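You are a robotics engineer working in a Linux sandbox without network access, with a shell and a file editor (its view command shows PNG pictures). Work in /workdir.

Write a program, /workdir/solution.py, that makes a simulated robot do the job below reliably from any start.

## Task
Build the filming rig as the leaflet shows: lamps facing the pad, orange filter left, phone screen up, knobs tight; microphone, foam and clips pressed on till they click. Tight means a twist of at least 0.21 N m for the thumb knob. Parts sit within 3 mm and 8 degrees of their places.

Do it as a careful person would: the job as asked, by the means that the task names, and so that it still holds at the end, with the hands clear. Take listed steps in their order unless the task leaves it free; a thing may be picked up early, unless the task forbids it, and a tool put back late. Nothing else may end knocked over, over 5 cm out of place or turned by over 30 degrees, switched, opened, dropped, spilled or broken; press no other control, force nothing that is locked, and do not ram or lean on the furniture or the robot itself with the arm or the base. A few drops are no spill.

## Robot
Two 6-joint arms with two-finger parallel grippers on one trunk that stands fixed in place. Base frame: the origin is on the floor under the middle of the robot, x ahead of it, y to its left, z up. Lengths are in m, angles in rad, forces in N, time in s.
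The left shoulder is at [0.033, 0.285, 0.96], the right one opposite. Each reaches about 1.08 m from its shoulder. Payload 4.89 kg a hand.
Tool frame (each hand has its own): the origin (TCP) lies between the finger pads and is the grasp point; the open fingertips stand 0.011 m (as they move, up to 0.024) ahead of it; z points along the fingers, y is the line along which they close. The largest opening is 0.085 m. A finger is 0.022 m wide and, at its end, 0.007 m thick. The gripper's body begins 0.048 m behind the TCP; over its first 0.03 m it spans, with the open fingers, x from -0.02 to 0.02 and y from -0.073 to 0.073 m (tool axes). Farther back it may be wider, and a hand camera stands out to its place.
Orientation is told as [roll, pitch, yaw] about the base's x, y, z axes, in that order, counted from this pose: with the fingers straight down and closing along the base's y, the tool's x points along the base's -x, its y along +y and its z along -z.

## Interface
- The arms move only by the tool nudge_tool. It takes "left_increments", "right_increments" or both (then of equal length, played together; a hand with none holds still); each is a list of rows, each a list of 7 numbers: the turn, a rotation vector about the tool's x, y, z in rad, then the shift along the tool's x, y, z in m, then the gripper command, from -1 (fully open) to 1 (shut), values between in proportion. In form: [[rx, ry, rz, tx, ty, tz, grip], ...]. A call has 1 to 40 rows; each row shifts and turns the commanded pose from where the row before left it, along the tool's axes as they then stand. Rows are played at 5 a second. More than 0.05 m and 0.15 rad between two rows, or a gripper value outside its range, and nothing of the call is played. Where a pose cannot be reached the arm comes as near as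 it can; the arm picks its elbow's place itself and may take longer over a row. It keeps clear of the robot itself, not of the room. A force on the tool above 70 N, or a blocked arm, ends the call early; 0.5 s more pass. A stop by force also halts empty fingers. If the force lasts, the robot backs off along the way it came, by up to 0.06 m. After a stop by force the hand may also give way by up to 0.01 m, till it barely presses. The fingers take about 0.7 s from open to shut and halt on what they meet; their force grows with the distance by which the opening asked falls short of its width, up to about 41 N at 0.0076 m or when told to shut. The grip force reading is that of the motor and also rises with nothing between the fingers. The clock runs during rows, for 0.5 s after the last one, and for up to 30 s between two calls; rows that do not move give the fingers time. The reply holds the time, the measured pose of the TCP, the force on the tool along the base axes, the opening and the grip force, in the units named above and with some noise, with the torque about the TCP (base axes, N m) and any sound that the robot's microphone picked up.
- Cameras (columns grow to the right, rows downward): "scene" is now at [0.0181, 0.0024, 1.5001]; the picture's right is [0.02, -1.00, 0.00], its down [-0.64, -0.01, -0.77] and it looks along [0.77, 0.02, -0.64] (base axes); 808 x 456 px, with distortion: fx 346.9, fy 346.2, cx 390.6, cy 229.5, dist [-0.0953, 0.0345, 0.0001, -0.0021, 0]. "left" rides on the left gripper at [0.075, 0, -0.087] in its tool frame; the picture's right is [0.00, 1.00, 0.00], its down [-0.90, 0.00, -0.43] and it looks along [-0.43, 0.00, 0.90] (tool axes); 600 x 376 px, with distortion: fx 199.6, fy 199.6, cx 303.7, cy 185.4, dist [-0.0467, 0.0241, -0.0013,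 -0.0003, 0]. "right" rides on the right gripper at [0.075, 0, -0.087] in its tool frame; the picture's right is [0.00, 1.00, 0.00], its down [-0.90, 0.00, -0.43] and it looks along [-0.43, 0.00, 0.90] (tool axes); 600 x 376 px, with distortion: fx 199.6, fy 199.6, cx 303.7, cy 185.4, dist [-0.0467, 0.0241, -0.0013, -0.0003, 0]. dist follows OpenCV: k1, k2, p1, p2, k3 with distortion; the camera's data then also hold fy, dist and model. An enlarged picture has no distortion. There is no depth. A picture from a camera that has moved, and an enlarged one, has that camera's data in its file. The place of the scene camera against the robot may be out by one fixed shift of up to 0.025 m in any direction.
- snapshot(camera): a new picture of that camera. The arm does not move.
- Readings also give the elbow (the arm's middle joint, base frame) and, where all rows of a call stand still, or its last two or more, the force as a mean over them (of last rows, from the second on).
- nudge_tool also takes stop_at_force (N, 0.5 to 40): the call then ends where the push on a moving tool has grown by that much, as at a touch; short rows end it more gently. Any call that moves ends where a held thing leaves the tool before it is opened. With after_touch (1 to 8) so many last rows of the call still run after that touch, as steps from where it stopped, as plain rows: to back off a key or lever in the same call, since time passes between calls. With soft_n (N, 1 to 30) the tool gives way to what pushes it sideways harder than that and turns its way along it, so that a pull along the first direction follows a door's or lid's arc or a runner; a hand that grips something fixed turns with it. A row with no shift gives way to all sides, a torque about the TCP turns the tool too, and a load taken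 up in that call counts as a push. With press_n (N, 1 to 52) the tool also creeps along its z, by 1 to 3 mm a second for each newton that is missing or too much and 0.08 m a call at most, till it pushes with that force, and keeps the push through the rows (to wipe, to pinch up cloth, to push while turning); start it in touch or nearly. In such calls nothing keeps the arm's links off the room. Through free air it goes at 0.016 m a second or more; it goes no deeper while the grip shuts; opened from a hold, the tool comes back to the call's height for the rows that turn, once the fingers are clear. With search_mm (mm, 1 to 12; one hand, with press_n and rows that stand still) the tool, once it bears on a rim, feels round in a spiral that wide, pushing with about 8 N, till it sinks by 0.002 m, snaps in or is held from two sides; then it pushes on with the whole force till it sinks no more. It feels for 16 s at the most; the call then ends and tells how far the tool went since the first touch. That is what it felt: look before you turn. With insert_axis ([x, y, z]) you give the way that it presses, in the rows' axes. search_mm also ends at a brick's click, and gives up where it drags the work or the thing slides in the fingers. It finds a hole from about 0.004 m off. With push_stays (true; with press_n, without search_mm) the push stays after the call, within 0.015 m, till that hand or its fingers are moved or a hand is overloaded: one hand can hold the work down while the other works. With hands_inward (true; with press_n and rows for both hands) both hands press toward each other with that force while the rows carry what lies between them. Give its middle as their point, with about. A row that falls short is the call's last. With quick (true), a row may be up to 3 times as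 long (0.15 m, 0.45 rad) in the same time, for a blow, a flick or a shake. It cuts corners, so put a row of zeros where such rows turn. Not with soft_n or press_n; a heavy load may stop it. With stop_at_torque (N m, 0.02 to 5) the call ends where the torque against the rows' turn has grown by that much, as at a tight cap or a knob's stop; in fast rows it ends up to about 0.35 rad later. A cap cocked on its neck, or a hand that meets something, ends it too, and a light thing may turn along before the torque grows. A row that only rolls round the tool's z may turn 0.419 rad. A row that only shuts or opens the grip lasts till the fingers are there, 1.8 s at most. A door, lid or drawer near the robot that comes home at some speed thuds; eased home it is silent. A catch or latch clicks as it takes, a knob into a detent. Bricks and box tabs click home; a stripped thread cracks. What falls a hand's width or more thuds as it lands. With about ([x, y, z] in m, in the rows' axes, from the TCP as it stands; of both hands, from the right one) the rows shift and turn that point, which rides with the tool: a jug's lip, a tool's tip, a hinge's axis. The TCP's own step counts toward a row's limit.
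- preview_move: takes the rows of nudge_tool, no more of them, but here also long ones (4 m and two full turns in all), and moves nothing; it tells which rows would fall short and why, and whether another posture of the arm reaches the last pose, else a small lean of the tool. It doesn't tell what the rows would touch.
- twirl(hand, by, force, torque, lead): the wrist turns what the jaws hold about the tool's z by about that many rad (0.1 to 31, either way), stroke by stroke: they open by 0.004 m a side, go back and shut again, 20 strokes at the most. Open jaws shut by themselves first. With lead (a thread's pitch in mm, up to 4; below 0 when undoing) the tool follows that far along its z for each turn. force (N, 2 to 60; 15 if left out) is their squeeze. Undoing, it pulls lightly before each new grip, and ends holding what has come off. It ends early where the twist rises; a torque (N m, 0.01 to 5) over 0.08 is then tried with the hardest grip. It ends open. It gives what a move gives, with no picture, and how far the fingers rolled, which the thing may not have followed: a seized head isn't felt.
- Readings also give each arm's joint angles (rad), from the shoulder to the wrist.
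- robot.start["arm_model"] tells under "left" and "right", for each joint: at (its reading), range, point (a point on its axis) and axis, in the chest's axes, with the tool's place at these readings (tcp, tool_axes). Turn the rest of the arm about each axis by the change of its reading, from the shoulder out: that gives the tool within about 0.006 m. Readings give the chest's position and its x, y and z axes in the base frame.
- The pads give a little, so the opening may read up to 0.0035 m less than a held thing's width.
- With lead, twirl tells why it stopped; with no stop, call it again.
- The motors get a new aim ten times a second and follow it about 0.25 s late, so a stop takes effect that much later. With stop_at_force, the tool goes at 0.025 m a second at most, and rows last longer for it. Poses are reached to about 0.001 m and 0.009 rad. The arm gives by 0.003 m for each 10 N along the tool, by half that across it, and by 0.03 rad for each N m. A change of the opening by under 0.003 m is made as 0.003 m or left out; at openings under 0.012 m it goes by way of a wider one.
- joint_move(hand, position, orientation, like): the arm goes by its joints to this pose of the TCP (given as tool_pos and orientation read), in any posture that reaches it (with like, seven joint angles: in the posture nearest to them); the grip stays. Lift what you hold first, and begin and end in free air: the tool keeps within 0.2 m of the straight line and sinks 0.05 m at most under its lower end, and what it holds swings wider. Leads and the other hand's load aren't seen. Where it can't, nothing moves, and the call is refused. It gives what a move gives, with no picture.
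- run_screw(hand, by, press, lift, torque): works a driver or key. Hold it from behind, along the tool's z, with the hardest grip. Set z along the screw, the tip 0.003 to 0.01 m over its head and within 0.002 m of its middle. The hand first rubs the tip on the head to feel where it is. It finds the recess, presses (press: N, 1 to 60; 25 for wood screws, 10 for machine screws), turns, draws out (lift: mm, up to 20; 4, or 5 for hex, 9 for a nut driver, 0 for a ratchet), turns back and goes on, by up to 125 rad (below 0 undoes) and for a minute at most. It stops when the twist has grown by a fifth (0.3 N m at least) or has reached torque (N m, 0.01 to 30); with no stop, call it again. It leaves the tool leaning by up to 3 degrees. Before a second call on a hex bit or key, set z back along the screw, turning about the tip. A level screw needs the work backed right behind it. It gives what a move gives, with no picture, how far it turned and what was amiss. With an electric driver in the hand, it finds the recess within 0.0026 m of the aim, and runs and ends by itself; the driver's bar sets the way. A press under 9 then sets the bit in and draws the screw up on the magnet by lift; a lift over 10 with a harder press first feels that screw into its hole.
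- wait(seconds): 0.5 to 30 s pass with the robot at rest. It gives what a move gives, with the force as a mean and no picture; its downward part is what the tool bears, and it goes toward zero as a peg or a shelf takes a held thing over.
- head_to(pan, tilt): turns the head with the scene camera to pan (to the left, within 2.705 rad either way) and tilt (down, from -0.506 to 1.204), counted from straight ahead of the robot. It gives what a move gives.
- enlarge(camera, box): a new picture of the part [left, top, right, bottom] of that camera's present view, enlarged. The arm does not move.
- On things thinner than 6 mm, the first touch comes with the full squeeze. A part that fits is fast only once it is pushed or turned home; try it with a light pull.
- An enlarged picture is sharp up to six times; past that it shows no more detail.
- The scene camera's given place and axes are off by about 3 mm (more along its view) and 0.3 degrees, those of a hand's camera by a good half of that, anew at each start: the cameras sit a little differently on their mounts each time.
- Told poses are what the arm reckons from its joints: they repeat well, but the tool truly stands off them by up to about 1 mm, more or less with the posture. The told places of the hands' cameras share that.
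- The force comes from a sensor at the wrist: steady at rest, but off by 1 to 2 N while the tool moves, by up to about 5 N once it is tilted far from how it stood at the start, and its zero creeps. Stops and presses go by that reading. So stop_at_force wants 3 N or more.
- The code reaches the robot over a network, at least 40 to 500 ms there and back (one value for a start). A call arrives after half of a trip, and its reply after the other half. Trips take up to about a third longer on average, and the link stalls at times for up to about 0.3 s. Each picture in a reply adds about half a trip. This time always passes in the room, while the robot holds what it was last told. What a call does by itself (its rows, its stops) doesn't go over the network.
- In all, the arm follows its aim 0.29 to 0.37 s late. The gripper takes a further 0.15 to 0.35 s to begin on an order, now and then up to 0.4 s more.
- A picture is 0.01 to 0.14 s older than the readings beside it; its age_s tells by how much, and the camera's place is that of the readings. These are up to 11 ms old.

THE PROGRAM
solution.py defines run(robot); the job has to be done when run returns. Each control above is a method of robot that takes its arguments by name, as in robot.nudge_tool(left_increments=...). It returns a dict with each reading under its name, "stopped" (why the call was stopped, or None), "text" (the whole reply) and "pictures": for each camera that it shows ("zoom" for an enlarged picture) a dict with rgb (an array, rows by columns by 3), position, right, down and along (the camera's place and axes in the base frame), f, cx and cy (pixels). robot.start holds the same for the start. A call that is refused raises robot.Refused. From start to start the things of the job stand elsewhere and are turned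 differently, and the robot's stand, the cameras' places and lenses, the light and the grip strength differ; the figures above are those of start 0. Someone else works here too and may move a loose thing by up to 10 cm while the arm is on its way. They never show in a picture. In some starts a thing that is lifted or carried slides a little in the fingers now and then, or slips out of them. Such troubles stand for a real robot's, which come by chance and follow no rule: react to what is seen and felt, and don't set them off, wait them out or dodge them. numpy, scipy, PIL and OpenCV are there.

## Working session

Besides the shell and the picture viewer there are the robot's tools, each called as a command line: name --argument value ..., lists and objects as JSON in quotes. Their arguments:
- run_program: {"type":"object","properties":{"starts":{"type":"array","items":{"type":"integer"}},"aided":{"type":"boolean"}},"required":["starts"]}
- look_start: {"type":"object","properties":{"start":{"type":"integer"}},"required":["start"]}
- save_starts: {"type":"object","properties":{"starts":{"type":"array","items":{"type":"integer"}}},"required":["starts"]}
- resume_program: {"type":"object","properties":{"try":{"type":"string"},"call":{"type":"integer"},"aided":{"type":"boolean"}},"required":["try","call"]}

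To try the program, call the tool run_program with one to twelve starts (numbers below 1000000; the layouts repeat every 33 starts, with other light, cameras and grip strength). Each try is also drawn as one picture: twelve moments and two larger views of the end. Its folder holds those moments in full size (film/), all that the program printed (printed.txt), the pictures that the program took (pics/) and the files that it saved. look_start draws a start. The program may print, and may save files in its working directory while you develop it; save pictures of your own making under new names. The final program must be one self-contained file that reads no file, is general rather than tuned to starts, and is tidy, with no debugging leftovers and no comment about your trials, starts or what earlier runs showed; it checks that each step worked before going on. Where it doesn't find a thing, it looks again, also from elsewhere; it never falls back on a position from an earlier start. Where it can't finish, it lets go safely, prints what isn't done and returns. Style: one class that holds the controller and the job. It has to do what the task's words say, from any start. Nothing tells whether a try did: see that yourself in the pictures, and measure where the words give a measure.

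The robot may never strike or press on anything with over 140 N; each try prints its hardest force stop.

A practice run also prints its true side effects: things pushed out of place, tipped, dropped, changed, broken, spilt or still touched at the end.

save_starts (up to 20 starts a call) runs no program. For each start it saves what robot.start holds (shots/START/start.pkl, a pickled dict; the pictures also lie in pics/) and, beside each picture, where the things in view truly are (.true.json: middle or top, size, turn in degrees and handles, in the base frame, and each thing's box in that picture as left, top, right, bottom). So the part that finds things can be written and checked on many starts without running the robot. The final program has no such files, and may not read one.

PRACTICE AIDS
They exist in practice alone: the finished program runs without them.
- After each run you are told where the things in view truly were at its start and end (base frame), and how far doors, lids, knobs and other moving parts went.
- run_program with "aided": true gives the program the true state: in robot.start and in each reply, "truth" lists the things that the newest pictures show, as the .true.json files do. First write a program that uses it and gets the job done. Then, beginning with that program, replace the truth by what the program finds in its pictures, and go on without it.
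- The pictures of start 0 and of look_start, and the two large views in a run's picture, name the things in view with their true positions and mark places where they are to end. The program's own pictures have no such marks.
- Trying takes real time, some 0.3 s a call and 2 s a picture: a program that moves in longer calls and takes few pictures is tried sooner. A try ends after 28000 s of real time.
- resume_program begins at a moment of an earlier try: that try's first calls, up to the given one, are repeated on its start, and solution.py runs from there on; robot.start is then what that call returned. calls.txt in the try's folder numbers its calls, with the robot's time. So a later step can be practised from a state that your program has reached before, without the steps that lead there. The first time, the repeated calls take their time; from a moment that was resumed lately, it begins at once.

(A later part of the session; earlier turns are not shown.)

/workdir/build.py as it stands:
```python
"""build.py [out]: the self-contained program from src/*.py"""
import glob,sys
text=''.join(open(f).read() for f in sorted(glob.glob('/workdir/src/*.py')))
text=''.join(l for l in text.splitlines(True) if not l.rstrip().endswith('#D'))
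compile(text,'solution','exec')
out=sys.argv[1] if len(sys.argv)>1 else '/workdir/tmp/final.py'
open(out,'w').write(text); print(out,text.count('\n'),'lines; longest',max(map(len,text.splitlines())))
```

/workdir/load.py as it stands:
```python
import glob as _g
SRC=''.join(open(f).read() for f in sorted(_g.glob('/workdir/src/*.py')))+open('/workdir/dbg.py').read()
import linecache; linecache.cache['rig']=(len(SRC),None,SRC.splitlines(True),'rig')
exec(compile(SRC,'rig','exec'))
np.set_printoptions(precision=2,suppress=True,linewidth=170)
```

```bash
cd /workdir; cat src/n_plan.py; sed -n 1,260p src/o_act.py
```

```text
    # ------------------------------------------------------------ planning

    def jaw_room(self, hand, thing, T, tools, gap):
        """How near the hand, that far open, comes to anything on its way to these grips on a part at that pose."""
        poses = np.concatenate([tools @ pose(-back * Z) for back in (0, 0.012, 0.025, APPROACH)])
        obstacles = self.obstacles(thing) + [Record(shape=thing.shape, pose=T)]
        return self.clearance(hand, poses, hand_balls(min(gap, FULL_OPEN)), obstacles, 5 * MM).reshape(4, -1).min(0)

    def crowding(self, hand, thing, state, tools, width):
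        """What the nearness of other things adds to the cost of these grips."""
        poses = np.concatenate([shifted(tools, way) for way in state.ways])
        shut = self.clearance(hand, poses, hand_balls(width), self.obstacles(thing), 5 * MM).reshape(len(state.ways), -1).min(0)
        narrow, wide = (self.jaw_room(hand, thing, state.pose, tools, width + 2 * margin) for margin in (state.margin, 7 * MM))
        above = self.clearance(hand, shifted(tools, 0.2 * Z), hand_balls(width), [], passing=True)
        reached = (reach_room(hand.name, tools @ pose(-APPROACH * Z)) > 0.002) & (above > 0.02)
        costs = 0.25 * np.clip(1 - shut / (4 * MM), 0, 1) + 0.25 * np.clip(1 - np.minimum(wide, shut + MM) / (2 * MM), 0, 1)
        return np.where(reached & (np.minimum(shut, narrow) > 0.9 * MM - state.daring), costs, np.inf)

    def parking(self, thing, ups):
        """Poses with one of these sides up in which the part could be set down on free ground, each with what it costs."""
        grid = np.array(list(product(np.arange(self.front + 0.05, self.middle[0] + 0.14, 0.01),
                                     self.middle[1] + np.arange(-0.52, 0.53, 0.01), [TABLE])))
        size, level = min(thing.shape.radius, 0.06), np.ones(len(grid), bool)
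        for tray in self.fixtures[:2]:
            inside = (tray.shape.high - np.abs(place(inv(tray.pose), grid)))[:, :2].min(1)
            grid[inside > 0, 2], level = MAT, level & (np.abs(inside) > 0.8 * size + 0.005)
        points = np.vstack([place(other.pose, np.vstack([other.shape.edge, other.shape.skin])) for other in self.obstacles(thing)])
        crowd = cKDTree(points[points[:, 2] > MAT + 0.5 * MM, :2])
        room = crowd.query(grid[:, :2])[0] - size
        level &= (np.abs(place(inv(self.base.pose), grid)) > self.base.shape.high + size + 0.01)[:, :2].any(1)
        costs = (10 * np.clip(0.055 - room, 0, 1) + 0.5 * np.linalg.norm(grid - thing.pose[:3, 3], axis=1)
                 + 0.7 * (grid[:, 0] - self.front))
        costs[~level | (room < 0.012)] = np.inf
        turns, found = ways_to_lie(ups, thing.kind.turns, 30), []
        while len(turns) and costs.min() < np.inf and len(found) < 7 * len(turns):
            spot = grid[costs.argmin()]
            found += [(T, costs.min()) for T in resting(thing.shape, turns, spot, spot[2])
                      for outline in [place(T, thing.shape.edge)[:, :2]] if crowd.query(outline)[0].min() > 6 * MM
                      and outline[:, 0].min() > self.front + 0.015 and outline[:, 1].max() < self.wall - 0.04]
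            costs[np.linalg.norm((grid - spot) * [0.7, 1, 0], axis=1) < 0.1] = np.inf
        return found

    def way_out(self, thing):
        """The shifts that take a loose part into free air: up, or first out of a seat that it is partly in."""
        for spot in self.next_step():
            seat, way = self.seat(spot)
            left = seat[:3, 3] + way - thing.pose[:3, 3]
            if spot.kind == thing.kind.name and np.linalg.norm(left - way / 2) < np.linalg.norm(way) / 2 + 3 * MM:
                return [unit(way) * (left @ unit(way)), unit(way) * (left @ unit(way)) + LIFT * Z]
        return [LIFT * Z]

    def plan(self, thing, goals, way, parking=(), leaning=False):
        """The cheapest chain of moves that takes the part to one of the goals, which it enters against that way.

        Goals and parking are poses with what they cost. Gives the chain's cost and its first move, or None if there is none.
        """
        kind, hands = thing.kind, list(self.hands.values())
        lifted = [0 * Z, LIFT * Z]
        states = [Record(pose=thing.pose, ways=[0 * Z] + self.way_out(thing), margin=3.5 * MM, daring=0.3 * MM * self.mishaps, extra=0.0)]
        states += [Record(pose=T, ways=[0 * Z, way / 2, way, way + HOVER * Z], margin=2 * MM, daring=0.0, extra=cost) for T, cost in goals]
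        states += [Record(pose=T, ways=lifted, margin=3.5 * MM, daring=0.0, extra=REGRIP + cost) for T, cost in parking]
        costs = np.array([[ease(hand.name, kind, state.pose, state.ways[::len(state.ways) - 1]) for state in states] for hand in hands], np.float32)
        for k, state in enumerate(states):
            costs[:, k] += headroom(kind, state.pose) + (upper_end(kind, state.pose) if leaning and 0 < k <= len(goals) else 0)
        for name, tool in thing.misses:
            unlike = np.sum(((thing.pose @ kind.grips)[..., :3, :3] - tool[:3, :3]) ** 2, (-1, -2))
            costs[list(self.hands).index(name), 0] += 0.1 + 0.5 * np.exp(-4 * unlike)
        best, checked = costs.min(2), np.zeros(costs.shape, bool)
        for _ in range(400):
            cost, moves = cheapest(best, np.array([state.extra for state in states]) + 1e-3, len(goals))
            open_ends = [(h, a, b) for h, g, *ends in moves for a, b in (ends, ends[::-1]) if not checked[h, a, costs[h, a, :, g].argmin(), g]]
            if not open_ends:
                break
            for h, a, b in open_ends:
                promise = np.where(checked[h, a], np.inf, costs[h, a] + best[h, b])
                likes, grips = np.unravel_index(np.argsort(promise, None)[:min(80, np.isfinite(promise).sum())], promise.shape)
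                for width in np.unique(kind.widths[grips]):
                    like, grip = likes[kind.widths[grips] == width], grips[kind.widths[grips] == width]
                    costs[h, a, like, grip] += self.crowding(hands[h], thing, states[a], states[a].pose @ kind.grips[like, grip], width)
                checked[h, a, likes, grips], best[h, a] = True, costs[h, a].min(0)
        if open_ends or not moves:
            return np.inf, None
        h, grip, _, end = moves[0]
        take, leave = (kind.grips[costs[h, k, :, grip].argmin(), grip] for k in (0, end))
        return cost, Record(hand=hands[h], grip=take, width=kind.widths[grip], target=states[end].pose @ leave @ inv(take),
                            last=end <= len(goals) and not leaning)

    def plan_turning(self, thing, seat, way):
        """The first move that brings a flat part right side up, handy for its seat: it is leant on an edge and let down."""
        start, goals = thing.pose, []
        for T, cost in self.parking(thing, [Z]):
            thing.pose = T
            cost += min(self.plan(thing, [(seat, 0)], way)[0], 8)
            goals += [(tipped(thing.shape, T, lean * T[:3, :3] @ axis), cost + lean)
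                      for axis, lean in product((X, -X, Y, -Y), (0.6, 1.0, 1.2))]
        thing.pose = start
        return self.plan(thing, goals, LIFT * Z, self.parking(thing, [-Z]), leaning=True)[1]

    # ------------------------------------------------------------ taking and giving

    def widest_gap(self, hand, thing, tool, width, margins):
        """The widest opening that the surroundings allow for this grip."""
        gaps = np.minimum(width + 2 * MM * np.array(margins), FULL_OPEN)
        rooms = np.array([self.jaw_room(hand, thing, thing.pose, tool[None], gap)[0] for gap in gaps])
        return gaps[np.argmax(rooms >= min(rooms.max(), 2.5 * MM))]

    def pick(self, thing, move):
        """Takes the part by the planned grip and lifts it. A grip that fails is less liked from then on."""
        hand, shape, soft = move.hand, thing.shape, thing.kind.name == "foam"
        tool = thing.pose @ move.grip
        thing.misses.append((hand.name, tool))
        gap = self.widest_gap(hand, thing, tool, move.width, (10, 7, 5, 3.5))
        self.clear_way(hand)
        self.set_gap(hand, gap)
        self.travel(hand, tool @ pose(-APPROACH * Z))
        view = self.shoot(hand, place(thing.pose, shape.middle), shape.radius + 0.005)
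        T, support = refine(shape, thing.pose, [view], [0.002, 0.002, 0.0005, 0.01, 0.01, 0.02], self.others(thing))
        log("pick", thing.kind.name, hand.name, "gap %.1f" % (1000 * hand.gap), "support %.2f" % support, moved(thing.pose, T, shape)); show("pick", [view], [(shape, T)])  #D
        if support > 0.6 * thing.support and merit(shape, T, [view], support) > 0.25:
            thing.pose, tool = T, T @ move.grip
        elif self.veiled(thing, view.pose[None, :3, 3])[0] < 0.4:
            thing.hint = place(thing.pose, shape.middle)
            raise Trouble("it is not where it was")
        hand.retreat = [tool @ pose(-APPROACH * Z)]
        self.settle(hand, hand.retreat[0], -tool[:3, 2], within=0.45 * MM)
        if not self.creep(hand, tool, 7, 0.004):
            raise Trouble("the fingers met something on their way", look=False)
        for squeeze in (move.width + MM, move.width - 0.005, move.width - 0.005) if soft else [0]:
            self.set_gap(hand, squeeze)
        if not soft and not max(move.width - 0.007, 0.002) < self.opening(hand) < move.width + 0.002:
            self.set_gap(hand, gap)
            raise Trouble("the fingers did not close on it", look=False)
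        hand.retreat = [shifted(hand.aim, way) for way in self.way_out(thing)]
        hand.load, hand.hold, hand.width, hand.views = thing, inv(move.grip), move.width, []
        if not self.play(hand, path([hand.aim] + hand.retreat, 0.005), stop_at_force=20):
            self.play(hand, line(hand.aim, tool, 0.003))
            self.release(hand)
            raise Trouble("it is stuck", look=False)
        hand.retreat, thing.misses, thing.pressed = [], thing.misses[:-1], False
        self.measure_hold(hand)

    def note_hold(self, hand, view):
        """Keeps a picture of the held part, in the tool's frame."""
        hand.views.append(Record(**{**vars(view), "pose": hand.mount, "blockers": self.blockers(hand, np.eye(4), False)}))

    def measure_hold(self, hand):
        """Finds how the part sits in the hand, which is in free air. Tells whether it has stayed as it was.

        It may have slid and turned between the pads. If not, the earlier pictures with their other backgrounds count too.
        """
        self.check_grip(hand)
        shape, soft, gap = hand.load.shape, hand.load.kind.name == "foam", self.opening(hand)
        if soft:
            across = hand.hold[1, :3]
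            shape = make_shape([(shape.corners + np.outer(shape.corners @ across, across) * (gap / hand.width - 1), "red")])
        self.note_hold(hand, self.shoot(hand, place(hand.aim @ hand.hold, shape.middle), shape.radius + 0.012, past_load=False))
        newest, pads = hand.views[-1:], (tip_reach(gap) - 0.006) * Z

        def fitted(T, views, sigma):
            return refine(shape, T, views, sigma, pivot=place(inv(T), pads))

        steady = fitted(hand.hold, hand.views[-5:], [0.0012, 0.0005, 0.0012, 0.012, 0.02, 0.012])[0]
        T, support = steady, fitted(steady, newest, [1e-4] * 3 + [1e-3] * 3)[1]
        seen = [support]  #D
        for spread, enough in (([0.004, 0, 0.004, 0.03, 0.1, 0], 0.9), ([0.012, 0.001, 0.012, 0.15, 0.5, 0.15], 0.6)):
            if support < enough:
                fits = [fitted(guess, newest, [0.0015, 0.0005, 0.0015, 0.03, 0.04, 0.02])
                        for guess in (T, shifted(T, spread[2] * Z), *wander(shape, hand.hold, newest, pose(pads), spread))]
                T, support = max([(T, support + min(0.1, 0.4 * (1 - support)))] + fits, key=lambda fit: fit[1])
                seen += [fit[1] for fit in fits]  #D
        log("hold", np.array([support] + seen), moved(hand.hold, T, shape), "open %.1f" % (1000 * gap), len(hand.views), "" if T is steady else "SLID"); show("hold", newest, [(shape, T)])  #D
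        if soft and support < 0.7:
            self.set_gap(hand, 0)
            self.check_grip(hand)
        stayed = T is steady and np.abs(place(T, shape.corners) - place(hand.hold, shape.corners)).max() < 3 * MM
        hand.hold, hand.views = T, hand.views if stayed else newest
        return stayed

    def check_grip(self, hand):
        """If the fingers have met, notes that the part is gone and has to be looked for around here."""
        if self.opening(hand) < 1.5 * MM:
            hand.load.pose, hand.load.hint, hand.load = None, place(hand.aim @ hand.hold, hand.load.shape.middle), None
            raise Trouble("it slipped out of the fingers")

    def release(self, hand):
        """Lets go of the part where it is and draws the hand back."""
        thing, hand.load = hand.load, None
        thing.pose, hand.retreat = self.measured(hand) @ hand.hold, [hand.aim @ pose(-APPROACH * Z)]
        self.set_gap(hand, self.widest_gap(hand, thing, hand.aim, max(self.opening(hand) + MM, hand.width), (7, 5, 3.5, 2)))
        self.draw_back(hand)

    def draw_back(self, hand):
        """Takes the hand back into free air the way it came."""
        stops, hand.retreat = hand.retreat, []
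        if stops:
            self.play(hand, path([hand.aim] + stops, 0.004 if hand.load else 0.012))
            self.reckon(hand)

    def suits(self, hand, targets, ways):
        """Which of these poses of the held part the hand can reach, with room for itself, when shifted by each of the ways."""
        good = np.ones(len(targets), bool)
        for way in ways:
            tools = shifted(targets, way) @ inv(hand.hold)
            good &= (reach_room(hand.name, tools) > 0) & (tools[:, 2, 2] < -0.2)
            good[good] = self.clearance(hand, tools[good], hand_balls(hand.width), far=5 * MM) > 0
        return good

    def put_down(self, hand, target=None):
        """Sets the held part down in that pose or, if the hand can't, in the best other one."""
        thing = hand.load
        if target is None or not self.suits(hand, target[None], [0.5 * MM * Z, 0.015 * Z])[0]:
            options = self.parking(thing, thing.kind.stands) + [(T, cost + 3) for T, cost in self.parking(thing, thing.kind.ups)]
            targets = np.concatenate([T @ like_turns(thing.kind.turns) for T, _ in options])
            costs = np.repeat([cost for _, cost in options], thing.kind.turns) + (targets @ inv(hand.hold))[:, 2, 2]
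            order = np.argsort(costs)
            batches = (batch[self.suits(hand, batch, [0.5 * MM * Z, 0.015 * Z])] for batch in np.array_split(targets[order], len(order) // 100 + 1))
            target = next((batch[0] for batch in batches if len(batch)), None)
        if target is None:
            T = hand.aim @ hand.hold
            target = resting(thing.shape, T[None, :3, :3], place(options[0][0], thing.shape.middle), MAT)[0]
        self.travel(hand, shifted(target, 0.015 * Z) @ inv(hand.hold))
        self.measure_hold(hand)
        tool = target @ inv(hand.hold)
        self.travel(hand, shifted(tool, 0.012 * Z))
        self.creep(hand, shifted(tool, -3 * MM * Z), 4, MM)
        log("PUT", offset(self, hand, target))  #D
        if thing.kind.name in FLAT and abs(target[2, 2]) < 0.95:
            self.let_down(hand)
        else:
            self.release(hand)

    def let_down(self, hand):
        """Lets go of a flat part that leans on an edge. Where it can turn between the pads, the hand first guides it down."""
        thing, T = hand.load, self.measured(hand) @ hand.hold
        fall = rotvec(turn_onto(T[:3, 2] * np.sign(T[2, 2]), Z))
        if abs(unit(fall) @ hand.aim[:3, 1]) > 0.9:
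            pads = np.array([(x * MM, 0, tip_reach(hand.width) - 4 * MM) for x in (-8, 0, 8)])
            pad = pads[np.abs(place(inv(hand.hold), pads) - thing.shape.middle)[:, 2].argmin()]
            rise = rotvec(turn_onto(hand.aim[:3, 2], -Z))
            poses = np.array([pose(place(tipped(thing.shape, T, k * fall) @ inv(hand.hold), pad), rot(k * rise) @ hand.aim[:3, :3])
                              for k in np.linspace(0, 0.85, 30)]) @ pose(-pad)
            free = (reach_room(hand.name, poses) > 0) & (self.clearance(hand, poses, hand_balls(hand.width + 0.01)) > 2 * MM)
            hand.load = None
            self.play(hand, poses[np.minimum.accumulate(free)], stop_at_force=15)
            log("LET DOWN", np.minimum.accumulate(free).sum(), self.reading(hand, "ft_force"), 1000 * self.opening(hand))  #D
            hand.load = thing
        self.release(hand)
        thing.pose = tipped(thing.shape, T, fall)

    # ------------------------------------------------------------ fitting

    def relocate(self, thing, T):
        """Notes a new pose of a part, which what is built on it shares."""
        for other in self.things:
            if other.host is thing:
                self.relocate(other, T @ inv(thing.pose) @ other.pose)
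        thing.pose = T

    def peek(self, hand, tool, host, point, radius):
        """Measures the host around that point from two places near that pose of the tool, past what the hand holds."""
        offsets = np.array(list(product(*[np.arange(-3, 4) * 0.018] * 2, (0.012, 0.03, 0.055))))
        poses = shifted(np.tile(tool, (len(offsets), 1, 1)), offsets)
        poses = poses[reach_room(hand.name, poses) > 0.002]
        poses = poses[self.clearance(hand, poses, self.outline(hand)) > 7 * MM]
        others, sigma = self.others(host), np.array([0.002, 0.002, 0.001, 0.006, 0.006, 0.01])
        if len(poses) > 1:
            insights = np.array([insight(host.shape, host.pose, self.imagine(hand, T, point, radius), others, point) for T in poses])
            spreads = np.linalg.inv(insights[:, None] + insights + np.diag(sigma ** -2.0))[..., [0, 1, 2], [0, 1, 2]] @ [1, 1, 0.3]
            away = np.linalg.norm(poses[:, :3, 3] - tool[:3, 3], axis=1)
            costs = np.log(spreads) + 3 * (away[:, None] + away) + 9 * np.eye(len(poses))
            views = []
            for T in poses[list(np.unravel_index(costs.argmin(), costs.shape))]:
                self.travel(hand, T)
                views.append(self.shoot(hand, point, radius))
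                if hand.load:
                    self.note_hold(hand, views[-1])
            log("  peek spread %.2f" % (1000 * np.sqrt(spreads.flat[costs.argmin()])))  #D
        else:
            views = self.look_around(hand, point, radius + 0.02, 0.22, 2, 0.3)
        T, support = refine(host.shape, host.pose, views, sigma, others, pivot=place(inv(host.pose), point))
        log("host", host.kind.name, len(views), "support %.2f" % support, "d", 1000 * (place(T @ inv(host.pose), point) - point), "r", np.degrees(rotvec(T[:3, :3] @ host.pose[:3, :3].T)), "lean", np.degrees(T[:2, 2])); show("host", views, [(host.shape, T)], others)  #D
        if support < 0.45:
            raise Trouble("the rig is not where it was")
        self.relocate(host, T)

    def seat(self, spot):
        """Where the part of that place is to end, and the way from there to where it is free."""
        host = spot.host.part.pose
        T = host @ spot.at
        if spot.posts:
            left, right = (place(post.part.pose, 0.1505 * Z) for post in spot.posts)
            T = pose((left + right) / 2, turn_onto(T[:3, 0], (right - left) * [1, 1, 0]) @ T[:3, :3])
        return T, host[:3, :3] @ spot.way

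    def goal(self, spot):
        """Where the part of that place is let go, and the way from there to where it is free."""
        seat, way = self.seat(spot)
        return shifted(seat, spot.drop), way - spot.drop

    def best_like(self, hand, spot, like):
        """Of the part's like turns in its seat, the one nearest to the given one that suits the way it is held."""
        (seat, way), likes = self.seat(spot), like_turns(hand.load.kind.turns)
        likes = likes[self.suits(hand, seat @ likes, [unit(way) * 1.5 * MM + spot.drop, way, way + HOVER * Z])]
        if not len(likes):
            self.put_down(hand)
            raise Trouble("it has to be gripped anew", look=False)
        return likes[np.abs(likes - like).sum((1, 2)).argmin()]

    def find_seat(self, hand, spot, like, hold):
        """Measures what a part is to sit on, with the tool turned as it is when it brings the part in that hold."""
        (seat, way), shape = self.seat(spot), self.kinds[spot.kind].shape
        T = shifted(seat @ like, way + HOVER * Z)
        radius = 0.05 if spot.posts else max(0.05, shape.high[:2].max() + 0.02)
        marks = [(post.part, place(post.part.pose, 0.16 * Z)) for post in spot.posts]
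        for mark, point in marks or [(spot.host.part, seat[:3, 3] + way[2] * Z)]:
            self.peek(hand, shifted(T, (point - place(T, shape.middle)) * [1, 1, 0]) @ inv(hold), mark, point, radius)

    def line_up(self, hand, spot, like, aside, peeking):
        """Measures the held part, and the seat if peeking, and brings the part exactly before its seat, or that far aside.

        Gives the pose that it is to reach.
        """
        for _ in range(3):
            like = self.best_like(hand, spot, like)
            if peeking:
                self.find_seat(hand, spot, like, hand.hold)
            seat, way = self.seat(spot)
            target = shifted(seat @ like, spot.host.part.pose[:3, :3] @ aside)
            self.travel(hand, shifted(target, way + HOVER * Z) @ inv(hand.hold))
            if self.measure_hold(hand):
                break
        target = target @ inv(like) @ self.best_like(hand, spot, like)
        goal = shifted(target, way + HOVER * Z) @ inv(hand.hold)
        if np.abs(goal - hand.aim).max() > 0.03:
            self.travel(hand, goal)
        self.settle(hand, goal, Z, hand.hold[:3, 3])
        return target

    def slide_in(self, hand, spot, target):
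        """Moves the held part into its seat, and feels around for it if it is stopped at the mouth. Tells whether it got in."""
        way, tool, lamp, clicks = self.seat(spot)[1], target @ inv(hand.hold), spot.kind == "lamp", self.clicks
        slack = spot.slack if lamp else max(spot.slack, 0.3 * way[2])

        def short():
            return ((self.measured(hand) @ hand.hold)[:3, 3] - target[:3, 3]) @ unit(way)

        hand.retreat, hand.views = [shifted(tool, way), shifted(tool, way + HOVER * Z)], []
        if lamp:
            touched = not self.creep(hand, shifted(hand.aim, -(HOVER + 4 * MM) * Z), 4, MM) and self.reply["stopped"]
            log("DOWN", bool(touched), offset(self, hand, target))  #D
            if not touched or self.measured(hand)[2, 3] > tool[2, 3] + 3 * MM:
                del hand.retreat[0]
                return False
            tool[2, 3] = hand.retreat[0][2, 3] = hand.aim[2, 3] - 0.4 * MM
            self.play(hand, hand.retreat[:1], 3)
        self.creep(hand, shifted(tool, -0.008 * unit(way)), 8 if lamp else 6, 1.3 * MM)
        log("IN", "short %.1f" % (1000 * short()), offset(self, hand, target))  #D
```

```bash
cd /workdir; sed -n 261,600p src/o_act.py
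```

```text
        if short() > slack and self.clicks == clicks:
            self.play(hand, [], 1, press_n=10, search_mm=3, insert_axis=(-unit(way) @ hand.aim[:3, :3]).tolist())
            log("IN searched", "short %.1f" % (1000 * short()), offset(self, hand, target))  #D
            if spot.host.kind == "lamp":
                spot.host.fast = spot.host.part.pressed = False
        hand.retreat[0] = shifted(hand.aim, way - (short() - MM) * unit(way))
        return self.clicks > clicks or -0.012 < short() < slack

    def insert(self, hand, spot, like):
        """Guides the held part into its seat. Where that fails, it measures anew, and then tries a little to each side."""
        for attempt, aside in enumerate(1.3 * MM * np.array([0 * Z, 0 * Z, X, -X, Y, -Y])):
            if self.slide_in(hand, spot, self.line_up(hand, spot, like, aside, attempt or spot.kind not in LOFTY)):
                return
            self.draw_back(hand)
            if not self.measure_hold(hand):
                self.creep(hand, raised(hand.name, hand.aim, LIFT), 15, 0.004)
        self.put_down(hand)
        raise Trouble("it does not go in", look=False)

    def push(self, hand, force, out=Z):
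        """Presses against that direction with that force, and eases off again."""
        self.creep(hand, shifted(hand.aim, -force * 0.7 * MM * out), force, MM)
        log("PUSHED", force, self.reading(hand, "ft_force"))  #D
        self.play(hand, line(hand.aim, self.measured(hand), 0.003))

    def press_home(self, thing, spot, force):
        """Presses a part that stands in its seat further in, with the shut fingers of the hand that can do it more upright."""
        out, balls = unit(self.seat(spot)[1]), hand_balls(0)
        point = place(thing.pose, thing.shape.high * Z) if out[2] > 0.5 else place(thing.pose, 0.022 * Z) + 0.031 * out
        hands = sorted(self.hands.values(), key=lambda hand: np.linalg.norm(hand.aim[:3, 3] - point))
        for tilt, hand in product(np.radians([0, 15, -15, 30, -30, 45, -45]), hands):
            tools = np.array([pose(point, rot(yaw * Z) @ rot(tilt * Y) @ DOWN) @ pose(-tip_reach(0) * Z - 0.008 * np.sign(tilt) * X)
                              for yaw in np.radians(np.arange(0, 360, 15))])
            tools = tools[reach_room(hand.name, shifted(tools, 0.015 * out)) > 0.002]
            tools = tools[np.minimum(self.clearance(hand, tools, balls, self.obstacles(thing)),
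                                     self.clearance(hand, shifted(tools, 0.004 * out), balls)) > 2 * MM]
            if len(tools):
                break
        else:
            raise Trouble("the fingers can't get at it")
        tool = tools[np.abs(tools - hand.aim).sum((1, 2)).argmin()]
        self.clear_way(hand)
        self.set_gap(hand, 0)
        self.travel(hand, shifted(tool, 0.015 * out))
        hand.retreat = [hand.aim, shifted(hand.aim, 0.015 * Z)]
        self.creep(hand, shifted(tool, -0.015 * out), 5, 1.3 * MM)
        self.push(hand, force, out)
        log("PRESSED", spot.name, 1000 * (self.measured(hand) - tool)[:3, 3] @ out)  #D
        self.draw_back(hand)
        self.relocate(thing, shifted(thing.pose, -(self.misfit(spot, thing, thing.pose)[0] @ out) * out))

    def stroke(self, hand, knob):
        """The longest turn that the hand can give the knob with little tilt, as tool poses around its rim's middle."""
        rim, best = pose(place(knob.pose, KNOB_RIM)), []
        for tilt in np.radians([0, 10, -10, 20, -20, 30, -30, 40, -40, 50, -50]):
            grip = pose(turn=rot(tilt * Y) @ DOWN) @ pose((6 * MM - tip_reach(0.032)) * Z)
            poses = np.array([pose(turn=rot(-yaw * Z)) @ grip for yaw in np.arange(0, 4 * np.pi, STROKE_STEP)])
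            free = np.min([reach_room(hand.name, rim @ poses @ pose(-back * Z)) for back in (0, APPROACH)], 0) > 0.004
            free &= self.clearance(hand, rim @ poses, hand_balls(KNOB_GAP), self.obstacles(knob)) > MM
            ends = np.flatnonzero(np.r_[True, ~free, True])
            longest = np.diff(ends).argmax()
            arc = poses[ends[longest]:ends[longest + 1] - 1]
            if len(arc) > len(best) and len(best) < 14:
                best = arc[max(0, len(arc) // 2 - 15):][:31]
        return best

    def twist(self, hand, knob):
        """The torque on the tool about the knob's axis."""
        lever = self.measured(hand)[:3, 3] - knob.pose[:3, 3]
        return (self.reading(hand, "ft_torque") + np.cross(lever, self.reading(hand, "ft_force")))[2]

    def drift(self, hand, knob, poses):
        """How the twist that the wrist reads changes along a stroke with open jaws, as a tilted tool swings round."""
        marks, readings = np.arange(0, len(poses), 2 + len(poses) // 16), [self.twist(hand, knob)]
        for last, mark in zip(marks, marks[1:]):
            self.play(hand, poses[last + 1:mark + 1])
            readings.append(self.twist(hand, knob))
        self.play(hand, poses[:marks[-1]][::-1])
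        curve = np.polyval(np.polyfit(marks, readings, 2), np.arange(len(poses)))
        log("  drift", np.array(readings), curve[marks])  #D
        return curve - curve[0]

    def tighten(self, knob):
        """Runs a knob that sits on its stud down stroke by stroke, and turns it on in small steps till it is tight."""
        hand, arc = max(((hand, self.stroke(hand, knob)) for hand in self.hands.values()),
                        key=lambda pair: len(pair[1]) and min(len(pair[1]), 14) - 5 * pair[1][0][2, 2] + 0.01 * len(pair[1]))
        if len(arc) < 5:
            raise Trouble("the hand has no room to turn it")
        log("stroke", hand.name, len(arc), np.degrees(angle(arc[0][:3, 2], -Z)))  #D
        self.clear_way(hand)
        self.set_gap(hand, KNOB_GAP)
        self.travel(hand, pose(place(knob.pose, KNOB_RIM)) @ arc[0] @ pose(-APPROACH * Z))
        turned, seen, snug, drift = 0.0, -np.inf, False, None
        while turned < 3 * THREAD:
            if turned > seen + 6:
                view, seen = self.shoot(hand, place(knob.pose, knob.shape.middle), 0.025), turned
                T, support = refine(knob.shape, knob.pose, [view], [0.001, 0.001, 0.002, 0.005, 0.005, 1e-4], self.others(knob))
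                log("knob", "turned %.1f support %.2f" % (turned, support), moved(knob.pose, T, knob.shape), 1000 * T[:3, 3]); show("knob", [view], [(knob.shape, T)])  #D
                if support < 0.5:
                    raise Trouble("it is not on its stud")
                knob.pose = T
            poses, done = pose(place(knob.pose, KNOB_RIM)) @ arc, 0
            hand.retreat = [poses[0] @ pose(-APPROACH * Z)]
            self.settle(hand, poses[0], -poses[0][:3, 2], within=0.6 * MM)
            drift = self.drift(hand, knob, poses) if drift is None else drift
            idle = self.twist(hand, knob) + drift
            self.set_gap(hand, 0)
            if not snug:
                pieces = np.array_split(poses[1:], min(1 + int(np.ptp(drift) / 0.06), len(arc) // 3))
                snug = not all(self.play(hand, piece, stop_at_torque=0.12) for piece in pieces)
                done = np.abs(poses - hand.aim).max((1, 2)).argmin()
            twists = [0.0]
            while snug and done < len(arc) - 1 and min(twists[-2:]) < TIGHT and twists[-1] < 1.3 * TIGHT and len(twists) < 40:
                step = np.clip(TIGHT - twists[-1], 0.02, 0.08)
                axis = pose(knob.pose[:3, 3])
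                self.play(hand, [axis @ pose(turn=rot(-step * Z)) @ inv(axis) @ hand.aim], 3)
                done += step / STROKE_STEP
                twists.append(self.twist(hand, knob) - idle[int(done)])
                snug = len(twists) < 6 or max(twists) > 0.09
            log("  stroke", "done %.1f" % done, snug, np.array(twists), "open %.1f" % (1000 * self.opening(hand)))  #D
            hand.retreat, borne = [hand.aim @ pose(-APPROACH * Z)], self.twist(hand, knob)
            self.set_gap(hand, KNOB_GAP)
            log("  borne", borne - self.twist(hand, knob), "turned", turned + done * STROKE_STEP)  #D
            if twists[-1] >= TIGHT and borne - self.twist(hand, knob) > 0.85 * TIGHT:
                return self.draw_back(hand)
            turned += done * STROKE_STEP
            knob.pose = shifted(knob.pose, -done * STROKE_STEP * LEAD * Z * (not snug))
            self.play(hand, poses[int(done):0:-1], 1)
        raise Trouble("it does not get tight")

    def misfit(self, spot, thing, T):
        """How far a part at that pose is shifted and turned from its seat."""
        seat, middle = self.seat(spot)[0], thing.shape.middle * Z
        turn = np.linalg.norm(rotvec((inv(seat @ like_turns(thing.kind.turns)) @ T)[:, :3, :3]), axis=1).min()
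        shift = place(T, middle) - place(seat, middle)
        shift[2] -= np.clip(shift[2], -THREAD * LEAD, 0) * (spot.kind == "knob")
        return shift, angle(T[:3, 2], seat[:3, 2]) if thing.kind.turns == ROUND else turn

    def in_seat(self, thing, spot, views, within):
        """Whether the views show the part that near to its seat; None if it is hidden. A lamp may have slid along its shoe."""
        (seat, way), shape, others = self.seat(spot), thing.shape, self.others(thing)
        seats = seat @ like_turns(thing.kind.turns)
        T, support = max((refine(shape, guess, views, [min(0.4 * within, 0.002)] * 2 + [0.002] + [0.02] * 3, others)
                          for guess in (seats[np.abs(seats - thing.pose).sum((1, 2)).argmin()], thing.pose)), key=lambda fit: fit[1])
        shift, turn = self.misfit(spot, thing, T)
        log("RESULT", spot.name, len(views), "%.2f" % support, 1000 * shift, "%.1f deg" % np.degrees(turn)); show("result", views, [(shape, T)], others)  #D
        if support < 0.45:
            return None if sum(len(visible_edges(shape, T, view, others)) for view in views) < 40 else False
        self.relocate(thing, T)
        shift -= np.clip(shift @ unit(way), 0, 0.01) * unit(way) * (spot.kind == "lamp")
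        return np.linalg.norm(shift) < within and turn < 40 * within and shape.radius * angle(T[:3, 2], seat[:3, 2]) < 2 * within

    def slid_out(self, spot):
        """Whether the part of that place is a lamp that has left the end of its shoe."""
        out = self.misfit(spot, spot.part, spot.part.pose)[0] @ unit(self.seat(spot)[1])
        return spot.kind == "lamp" and out > (4 * MM if spot.part.pressed else 1.8 * MM)

    def confirm(self, thing, spot, views, within):
        """Whether the part sits in its place, as far as can be seen; if the views leave a doubt, it is looked at closely."""
        if self.in_seat(thing, spot, views, within):
            return True
        host, point, radius = spot.host.part, place(thing.pose, thing.shape.middle), thing.shape.radius
        views = self.look_around(self.nearest_hand(point), point, radius + 0.03, max(0.19, 2 * radius), 3, thing=thing)
        T, support = refine(host.shape, host.pose, views, [0.002, 0.002, 0.001, 0.006, 0.006, 0.01], self.others(host))
        if support > 0.45:
            self.relocate(host, T)
        return self.in_seat(thing, spot, views, within) in (True, None)

    def click_in(self, hand, spot):
        """Presses the held part home. Nothing guides a clip along the bridge, so it is also tried a little to each side."""
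        clicks, above, along = self.clicks, shifted(hand.aim, 3 * MM * Z), spot.host.part.pose[:3, 0]
        self.set_gap(hand, 0)
        self.push(hand, 24)
        for aside in (2.2, -2.2, 4.4, -4.4, 0) if spot.kind == "clip" else ():
            if self.clicks == clicks:
                start = shifted(above, aside * MM * along)
                self.play(hand, path([hand.aim, shifted(hand.aim, (above - hand.aim)[2, 3] * Z), start], 0.003), stop_at_force=10)
                self.creep(hand, shifted(start, -0.01 * Z), 6, 1.3 * MM)
                log("CLIP ASIDE", aside, self.clicks - clicks)  #D
                self.push(hand, 24)

    def fit(self, hand, spot, like):
        """Puts the held part into its place."""
        thing, clicks = hand.load, self.clicks
        self.insert(hand, spot, like)
        if spot.kind in CLICKING and self.clicks == clicks:
            self.click_in(hand, spot)
        self.release(hand)
        self.secure(hand, thing, spot, clicks)

    def secure(self, hand, thing, spot, clicks):
        """Presses a part that stands in its seat till there is one more click, if it is to click, and checks how it sits."""
        if spot.kind in CLICKING and not thing.pressed:
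            for force in (28, 34, 40):
                if self.clicks == clicks:
                    self.press_home(thing, spot, force)
            if self.clicks == clicks:
                raise Trouble("it gives no click", look=False)
            thing.pose[:3, 3], thing.pressed = self.seat(spot)[0][:3, 3], True
        point = place(thing.pose, thing.shape.middle)
        in_sight = angle(point - (hand.aim @ hand.mount)[:3, 3], hand.aim[:3, 2]) < 0.7
        if not self.confirm(thing, spot, [self.shoot(hand, point, thing.shape.radius + 0.02)] if in_sight else [], leeway(thing)):
            raise Trouble("it does not sit in its place", look=False)
        thing.host, spot.part = spot.host.part, thing
        spot.fast = spot.kind != "knob" and not self.slid_out(spot)

    def fasten(self, spot):
        """Tightens a knob that is on its stud, or pushes a lamp back to the end of its shoe."""
        if spot.kind == "knob":
            self.tighten(spot.part)
        else:
            self.press_home(spot.part, spot, 7)
        spot.fast = spot.part.pressed = True

    # ------------------------------------------------------------ the job

    def holder(self, thing):
        return next((hand for hand in self.hands.values() if hand.load is thing), None)

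    def choose(self, spots):
        """The next of these places to fill, with the part for it; mishaps step through the other choices."""
        things = [thing for thing in self.loose() if thing.kind.name in [spot.kind for spot in spots]]
        costs = {}
        for (i, thing), (j, spot) in product(enumerate(things), enumerate(spots)):
            if thing.kind.name == spot.kind and thing.pose is not None:
                seat, way = self.goal(spot)
                there = self.holder(thing).aim if self.holder(thing) else thing.pose
                distance = np.linalg.norm(seat[:3, 3] - there[:3, 3])
                costs[i, j] = distance + (-9 if self.holder(thing) or distance < 0.01 else min(self.plan(thing, [(seat, 0)], way)[0], 3))
        if not costs:
            raise Trouble("its part can't be found")
        order = sorted(costs, key=lambda pair: 1.01 * costs[pair] + costs.get((1 - pair[0], 1 - pair[1]), 0) * (costs[pair] > 0))
        i, j = order[self.mishaps // 2 % len(order) * (costs[order[0]] > 0)]
        return things[i], spots[j]

    def set_aside(self, thing):
        """Moves a loose part that is in the way to free ground."""
        self.inspect(thing)
        up = max(all_ups(thing.kind), key=lambda way: thing.pose[2, :3] @ way)
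        options = [option for option in self.parking(thing, [up]) if np.linalg.norm((option[0] - thing.pose)[:3, 3]) > 0.06]
        move = self.plan(thing, options, LIFT * Z)[1]
        if move is None:
            raise Trouble("another part is in the way")
        self.pick(thing, move)
        self.put_down(move.hand, move.target)

    def neighbours(self, thing, T, within):
        """The other loose parts that come that near to a part at that pose, the nearest first."""
        points = place(T, np.vstack([thing.shape.edge, thing.shape.skin]))
        gaps = [(gap_to(other.shape, other.pose, points, 0.0).min(), other) for other in self.loose()
                if other is not thing and other.pose is not None and not self.holder(other)]
        return [other for gap, other in sorted(gaps, key=lambda pair: pair[0]) if gap < within]

    def bring(self, thing, spot):
        """Takes a part to its place, by way of regrips where it needs them."""
        for hand in self.hands.values():
            if hand.load is thing:
                self.measure_hold(hand)
                return self.fit(hand, spot, np.eye(4))
            if hand.load:
                self.put_down(hand)
        for _ in range(6):
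            self.inspect(thing)
            (seat, way), (shift, turn) = self.goal(spot), self.misfit(spot, thing, thing.pose)
            if np.linalg.norm(shift) < leeway(thing) + 3 * MM * (spot.kind in ("microphone", "foam")) and turn < 40 * leeway(thing) and self.mishaps % 3 < 2:
                return self.secure(self.nearest_hand(seat[:3, 3]), thing, spot, self.clicks)
            crowd = self.neighbours(thing, seat, 4 * MM)
            cost, move = self.plan(thing, [(seat, 0)], way)
            if cost > 2 and not crowd:
                cost, move = self.plan(thing, [(seat, 0)], way, self.parking(thing, thing.kind.stands))
            if move is None and spot.kind in FLAT and thing.pose[2, 2] < 0.8:
                move = self.plan_turning(thing, seat, way)
            if move is None or crowd:
                crowd += self.neighbours(thing, thing.pose, 0.04) + self.neighbours(thing, seat, 0.04)
                if not crowd:
                    raise Trouble("no grip serves", look=False)
                self.set_aside(crowd[0])
                continue
            log("PLAN", spot.name, "%.2f" % cost, move.hand.name, move.last, "tilt", np.degrees([angle((T @ move.grip)[:3, 2], -Z) for T in (thing.pose, move.target)]), "w", 1000 * move.width)  #D
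            if move.last and spot.kind in LOFTY:
                self.find_seat(move.hand, spot, inv(seat) @ move.target, inv(move.grip))
            self.pick(thing, move)
            if move.last:
                return self.fit(move.hand, spot, inv(seat) @ move.target)
            self.put_down(move.hand, move.target)
        raise Trouble("it can't be stood up")

    def next_step(self):
        """The first step of the leaflet that is not done; empty if all are."""
        return next((step for step in self.steps if not all(spot.fast for spot in step)), [])

    def advance(self):
        """Takes the job one part further. Tells whether the rig is built and checked."""
        for hand in self.hands.values():
            self.draw_back(hand)
        if self.stale:
            self.take_stock()
        step = self.next_step()
        slack = [spot for spot in step if spot.part and not spot.fast]
        if not step:
            self.check_rig()
            self.stale = bool(self.loose())
            return not self.next_step()
        if slack:
            self.fasten(slack[0])
        else:
            self.bring(*self.choose([spot for spot in step if spot.part is None]))
        return False

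    def build(self):
        """Works through the leaflet as far as it gets, takes the hands away and tells what is left undone."""
        built, reason = False, "the parts do not stay in their places"
        for _ in range(60):
            if checkpoint(self, (self.next_step() or [Record(kind="end")])[0].kind): raise SystemExit  #D
            try:
                built, self.mishaps = self.advance(), 0
            except (Trouble, self.robot.Refused) as trouble:
                log("TROUBLE", trouble)  #D
                self.mishaps, reason = self.mishaps + 1, str(trouble)
                self.stale |= getattr(trouble, "look", True) or self.mishaps % 3 == 0
            if built or self.mishaps == 9:
                break
        for hand in self.hands.values():
            try:
                self.draw_back(hand)
                if hand.load:
                    self.put_down(hand)
                self.follow(hand, PARKED[hand.name])
            except (Trouble, self.robot.Refused) as trouble:
                print(f"The {hand.name} hand stays where it is, as {trouble}.")
        undone = [spot.name for step in self.steps for spot in step if not spot.fast] or ["the last check"]
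        print("The rig is built." if built else f"Not done, as {reason}: {', '.join(undone)}.")


def run(robot):
    RigBuilder(robot).build()
```

```bash
cd /workdir; cat ed.py; python build.py; awk 'length>120' tmp/final.py | wc -l; awk 'length>130' tmp/final.py | wc -l; awk 'length>125' tmp/final.py | wc -l; grep -n Trouble dbg.py dev.py load.py | head; python -c "import black" ; python -c "import yapf"; python -c "import autopep8"; python -c "import pycodestyle"
```

```text
import re,glob
def _where(test):
    hits=[p for p in sorted(glob.glob('/workdir/src/*.py')) if test(open(p).read())]
    return hits[0] if len(hits)==1 else None
def sub(*pairs):
    """replaces unique texts anywhere in src; reports and goes on where it can't"""
    for a,b in zip(pairs[::2],pairs[1::2]):
        p=_where(lambda s:a in s)
        if not p or open(p).read().count(a)!=1: print('!! NOT REPLACED:',a[:150]); continue
        s=open(p).read(); open(p,'w').write(s.replace(a,b))
def fn(name,text):
    """replaces the function or method of that name"""
    pat=r'(?m)^( *)def '+name+r'\('; p=_where(lambda s:re.search(pat,s))
    if not p: print('!! NO FUNCTION',name); return
    s=open(p).read(); m=re.search(pat,s)
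    e=re.search(r'\n\n+(?= {0,%d}\S)'%len(m[1]),s[m.end():])
    end=m.end()+e.start() if e else len(s.rstrip('\n'))
    open(p,'w').write(s[:m.start()]+text.strip('\n')+s[end:] if text.strip() else s[:m.start()]+s[end:].lstrip('\n'))
/workdir/tmp/final.py 2177 lines; longest 157
113
33
66
dbg.py:86:            except Trouble as e:Traceback (most recent call last):
  File "<string>", line 1, in <module>
    import black
ModuleNotFoundError: No module named 'black'
Traceback (most recent call last):
  File "<string>", line 1, in <module>
    import yapf
ModuleNotFoundError: No module named 'yapf'
Traceback (most recent call last):
  File "<string>", line 1, in <module>
    import autopep8
ModuleNotFoundError: No module named 'autopep8'
Traceback (most recent call last):
  File "<string>", line 1, in <module>
    import pycodestyle
ModuleNotFoundError: No module named 'pycodestyle'
```

```bash
cd /workdir; grep -v '#D$' src/*.py -n | awk -F: '{l=$0; sub(/^[^:]*:[^:]*:/,"",l); if (length(l)>125) print $1":"$2":"length(l)}' | tr '\n' ' '; cat dbg.py | head -80
```

```text
src/b_shapes.py:49:136 src/b_shapes.py:79:128 src/b_shapes.py:84:129 src/c_vision.py:50:130 src/c_vision.py:69:134 src/c_vision.py:119:129 src/c_vision.py:178:128 src/e_find.py:20:128 src/e_find.py:43:134 src/e_find.py:90:134 src/e_find.py:102:126 src/e_find.py:109:136 src/e_find.py:120:134 src/e_find.py:163:143 src/e_find.py:208:140 src/e_find.py:231:128 src/e_find.py:243:130 src/f_kinds.py:63:144 src/f_kinds.py:67:129 src/f_kinds.py:100:134 src/f_kinds.py:105:134 src/f_kinds.py:106:131 src/f_kinds.py:112:128 src/f_kinds.py:131:129 src/f_kinds.py:142:126 src/m_class.py:25:130 src/m_class.py:141:132 src/m_class.py:241:127 src/m_class.py:289:133 src/m_class.py:309:130 src/m_class.py:370:144 src/m_class.py:426:153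 src/m_class.py:440:131 src/m_class.py:451:139 src/m_class.py:465:132 src/n_plan.py:13:128 src/n_plan.py:14:127 src/n_plan.py:28:131 src/n_plan.py:60:138 src/n_plan.py:61:139 src/n_plan.py:63:148 src/n_plan.py:65:127 src/n_plan.py:72:143 src/n_plan.py:77:127 src/n_plan.py:80:136 src/o_act.py:59:128 src/o_act.py:103:127 src/o_act.py:115:129 src/o_act.py:119:148 src/o_act.py:136:126 src/o_act.py:143:131 src/o_act.py:170:133 src/o_act.py:171:131 src/o_act.py:243:128 src/o_act.py:287:127 src/o_act.py:292:132 src/o_act.py:357:128 src/o_act.py:373:126 src/o_act.py:400:127 src/o_act.py:404:133 src/o_act.py:411:129 src/o_act.py:437:130 src/o_act.py:462:130 src/o_act.py:489:137 src/o_act.py:492:129 src/o_act.py:525:157 # executed after the sources in dev runs: logging, overlays, checkpoints
import os,pickle,time,json,traceback,re
_TRUTH=[]; _LOG=None; _N=[0]; _CALLS=[0]; _T=[0.0]; _T0=time.time(); TRY=os.path.basename(os.getcwd())
def log(*a):
    global _LOG
    if _LOG is None: _LOG=open(f'/workdir/logs/{TRY}.log' if 'start' in TRY else os.devnull,'w',buffering=1)
    print('%4d %5.0f'%(_CALLS[0],_T[0]),*[('%.2f'%x if isinstance(x,float) else x) for x in a],file=_LOG)
def moved(A,B,shape):
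    return 'd %s r %s'%(((place(B,shape.middle)-place(A,shape.middle))*1000).round(1),np.degrees(rotvec(B[:3,:3]@A[:3,:3].T)).round(1))
def lying(T,shape):
    return 'at %s up %s low %.1f'%((place(T,shape.middle)*1000).round(),T[2,:3].round(2),1000*place(T,shape.corners)[:,2].min())
def offset(b,hand,target):
    T=inv(target)@b.measured(hand)@hand.hold
    return 'off %s r %s F %s'%((T[:3,3]*1000).round(1),np.degrees(rotvec(T[:3,:3])).round(1),np.round(b.reply.get(hand.name+'_mean force',b.reply[hand.name+'_ft_force']),1))
def brief(b,hand,goal):
    M=b.measured(hand); r=b.reply
    extra=[k+'='+str(v).replace('the force on the tool changed by as much as was asked','FORCE').replace("; the commanded pose now lies on the row's line, as far along as the tool got",'') for k,v in r.items() if v and not k.startswith(('left','right','chest','head','stopped in')) and k not in('text','pictures','time_s','truth')]
    return 'miss %s %s F %s open %.1f %s'%(((M[:3,3]-goal[:3,3])*1000).round(1),np.degrees(rotvec(M[:3,:3]@goal[:3,:3].T)).round(1),np.round(r[hand.name+'_ft_force'],1),1000*r[hand.name+'_opening'],' '.join(extra))
def show(tag,views,things,others=()):
    if 'start' not in TRY: return
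    os.makedirs('ov',exist_ok=True)
    for k,view in enumerate(views):
        im=np.ascontiguousarray(view.rgb[...,::-1])
        for j,(sh,T) in enumerate(things):
            i=visible_edges(sh,T,view,others)
            for u,v in project(view,place(T,sh.edge[i]))[0]: cv2.circle(im,(int(u*8),int(v*8)),8,((0,255,0),(255,0,255))[j%2],-1,cv2.LINE_AA,3)
        cv2.putText(im,'%s %d %s'%(TRY,_CALLS[0],tag),(3,14),0,.5,(0,0,0),3); cv2.putText(im,'%s %d %s'%(TRY,_CALLS[0],tag),(3,14),0,.5,(0,255,255))
        cv2.imwrite('ov/%04d_%s%d.jpg'%(_CALLS[0],tag,k),im,[1,88])
    if _TRUTH: json.dump(_TRUTH[-len(views)-2*(tag=='survey'):],open('ov/%04d_%s.json'%(_CALLS[0],tag),'w'))
    if tag!='knob': pickle.dump(([dict(rgb=cv2.imencode('.png',v.rgb)[1],pose=v.pose,f=v.f,centre=v.centre,tool=v.tool,blockers=[T for _,T in v.blockers]) for v in views],[T for _,T in things]),open('ov/%04d_%s.pkl'%(_CALLS[0],tag),'wb'))
class _P(pickle.Pickler):
    def persistent_id(s,o): return s.ids.get(id(o))
def _table(b):
    t={'kind:'+n:k for n,k in b.kinds.items()}; t.update({'shape:'+n:k.shape for n,k in b.kinds.items()}); t.update({'model:'+n:k for n,k in b.models.items()}); return t
def checkpoint(b,name):
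    log('==== checkpoint',name,'real %.0f cpu %.0f MB %.0f'%(time.time()-_T0,time.process_time(),__import__('resource').getrusage(0).ru_maxrss/1024))
    if 'start' not in TRY: return
    os.makedirs('ck',exist_ok=True)
    p=_P(open('ck/%d.pkl'%_CALLS[0],'wb')); p.ids={id(v):k for k,v in _table(b).items()}
    p.dump({k:v for k,v in vars(b).items() if k not in('robot','kinds','models')})
    return name==(open('/workdir/stopat').read().strip() if os.path.exists('/workdir/stopat') else None)
def restore(b,f):
    t=_table(b); u=type('U',(pickle.Unpickler,),dict(persistent_load=lambda s,k:t[k]))(open(f,'rb')); vars(b).update(u.load())
class Proxy:
    def __init__(s,r): s.r=r; s.start=r.start; s.Refused=r.Refused
    def __getattr__(s,n):
        def f(**k):
            _CALLS[0]+=1; r=getattr(s.r,n)(**k); _T[0]=r.get('time_s',_T[0])
            m=re.findall(r'(?im)^.*(?:sound|heard|click|thud|crack).*$',r['text'])
            if 'truth' in r and n=='enlarge': _TRUTH.append([t for t in r['truth']]); del _TRUTH[:-20]
            if m: log('   HEARD',[x[:200] for x in m])
            return r
        return f
def run(robot):
    R=json.load(open('/workdir/resume.json')) if os.path.exists('/workdir/resume.json') else {}
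    s=TRY.split('start')[-1]
    try:
        if s in R and robot.start.get('time_s',1)>0:
            b=RigBuilder.__new__(RigBuilder); b.robot=Proxy(robot); b.kinds,b.models=part_kinds(),fixture_shapes()
            restore(b,'/workdir/runs/%s/ck/%d.pkl'%tuple(R[s])); _CALLS[0]=R[s][1]
            for st,new in zip(b.steps,leaflet_steps()):
                for a,c in zip(st,new): vars(a).update({k:v for k,v in vars(c).items() if k not in('host','part','posts','fast')})
        else:
            b=RigBuilder(Proxy(robot))
            if os.path.exists('/workdir/flip.json'): flipper(b,json.load(open('/workdir/flip.json')).get(s,[]))
        b.build()
        checkpoint(b,'end')
    except SystemExit: pass
    except Exception:
        log(traceback.format_exc()); print(traceback.format_exc()[-300:])

def flipper(b,names):
    if names: b.take_stock()
    for name in names:
        thing=next(t for t in b.things if t.kind.name==name)
        for _ in range(4):
            try:
                if b.stale: b.take_stock()
                b.inspect(thing)
                if thing.pose[2,2]<0: break
```

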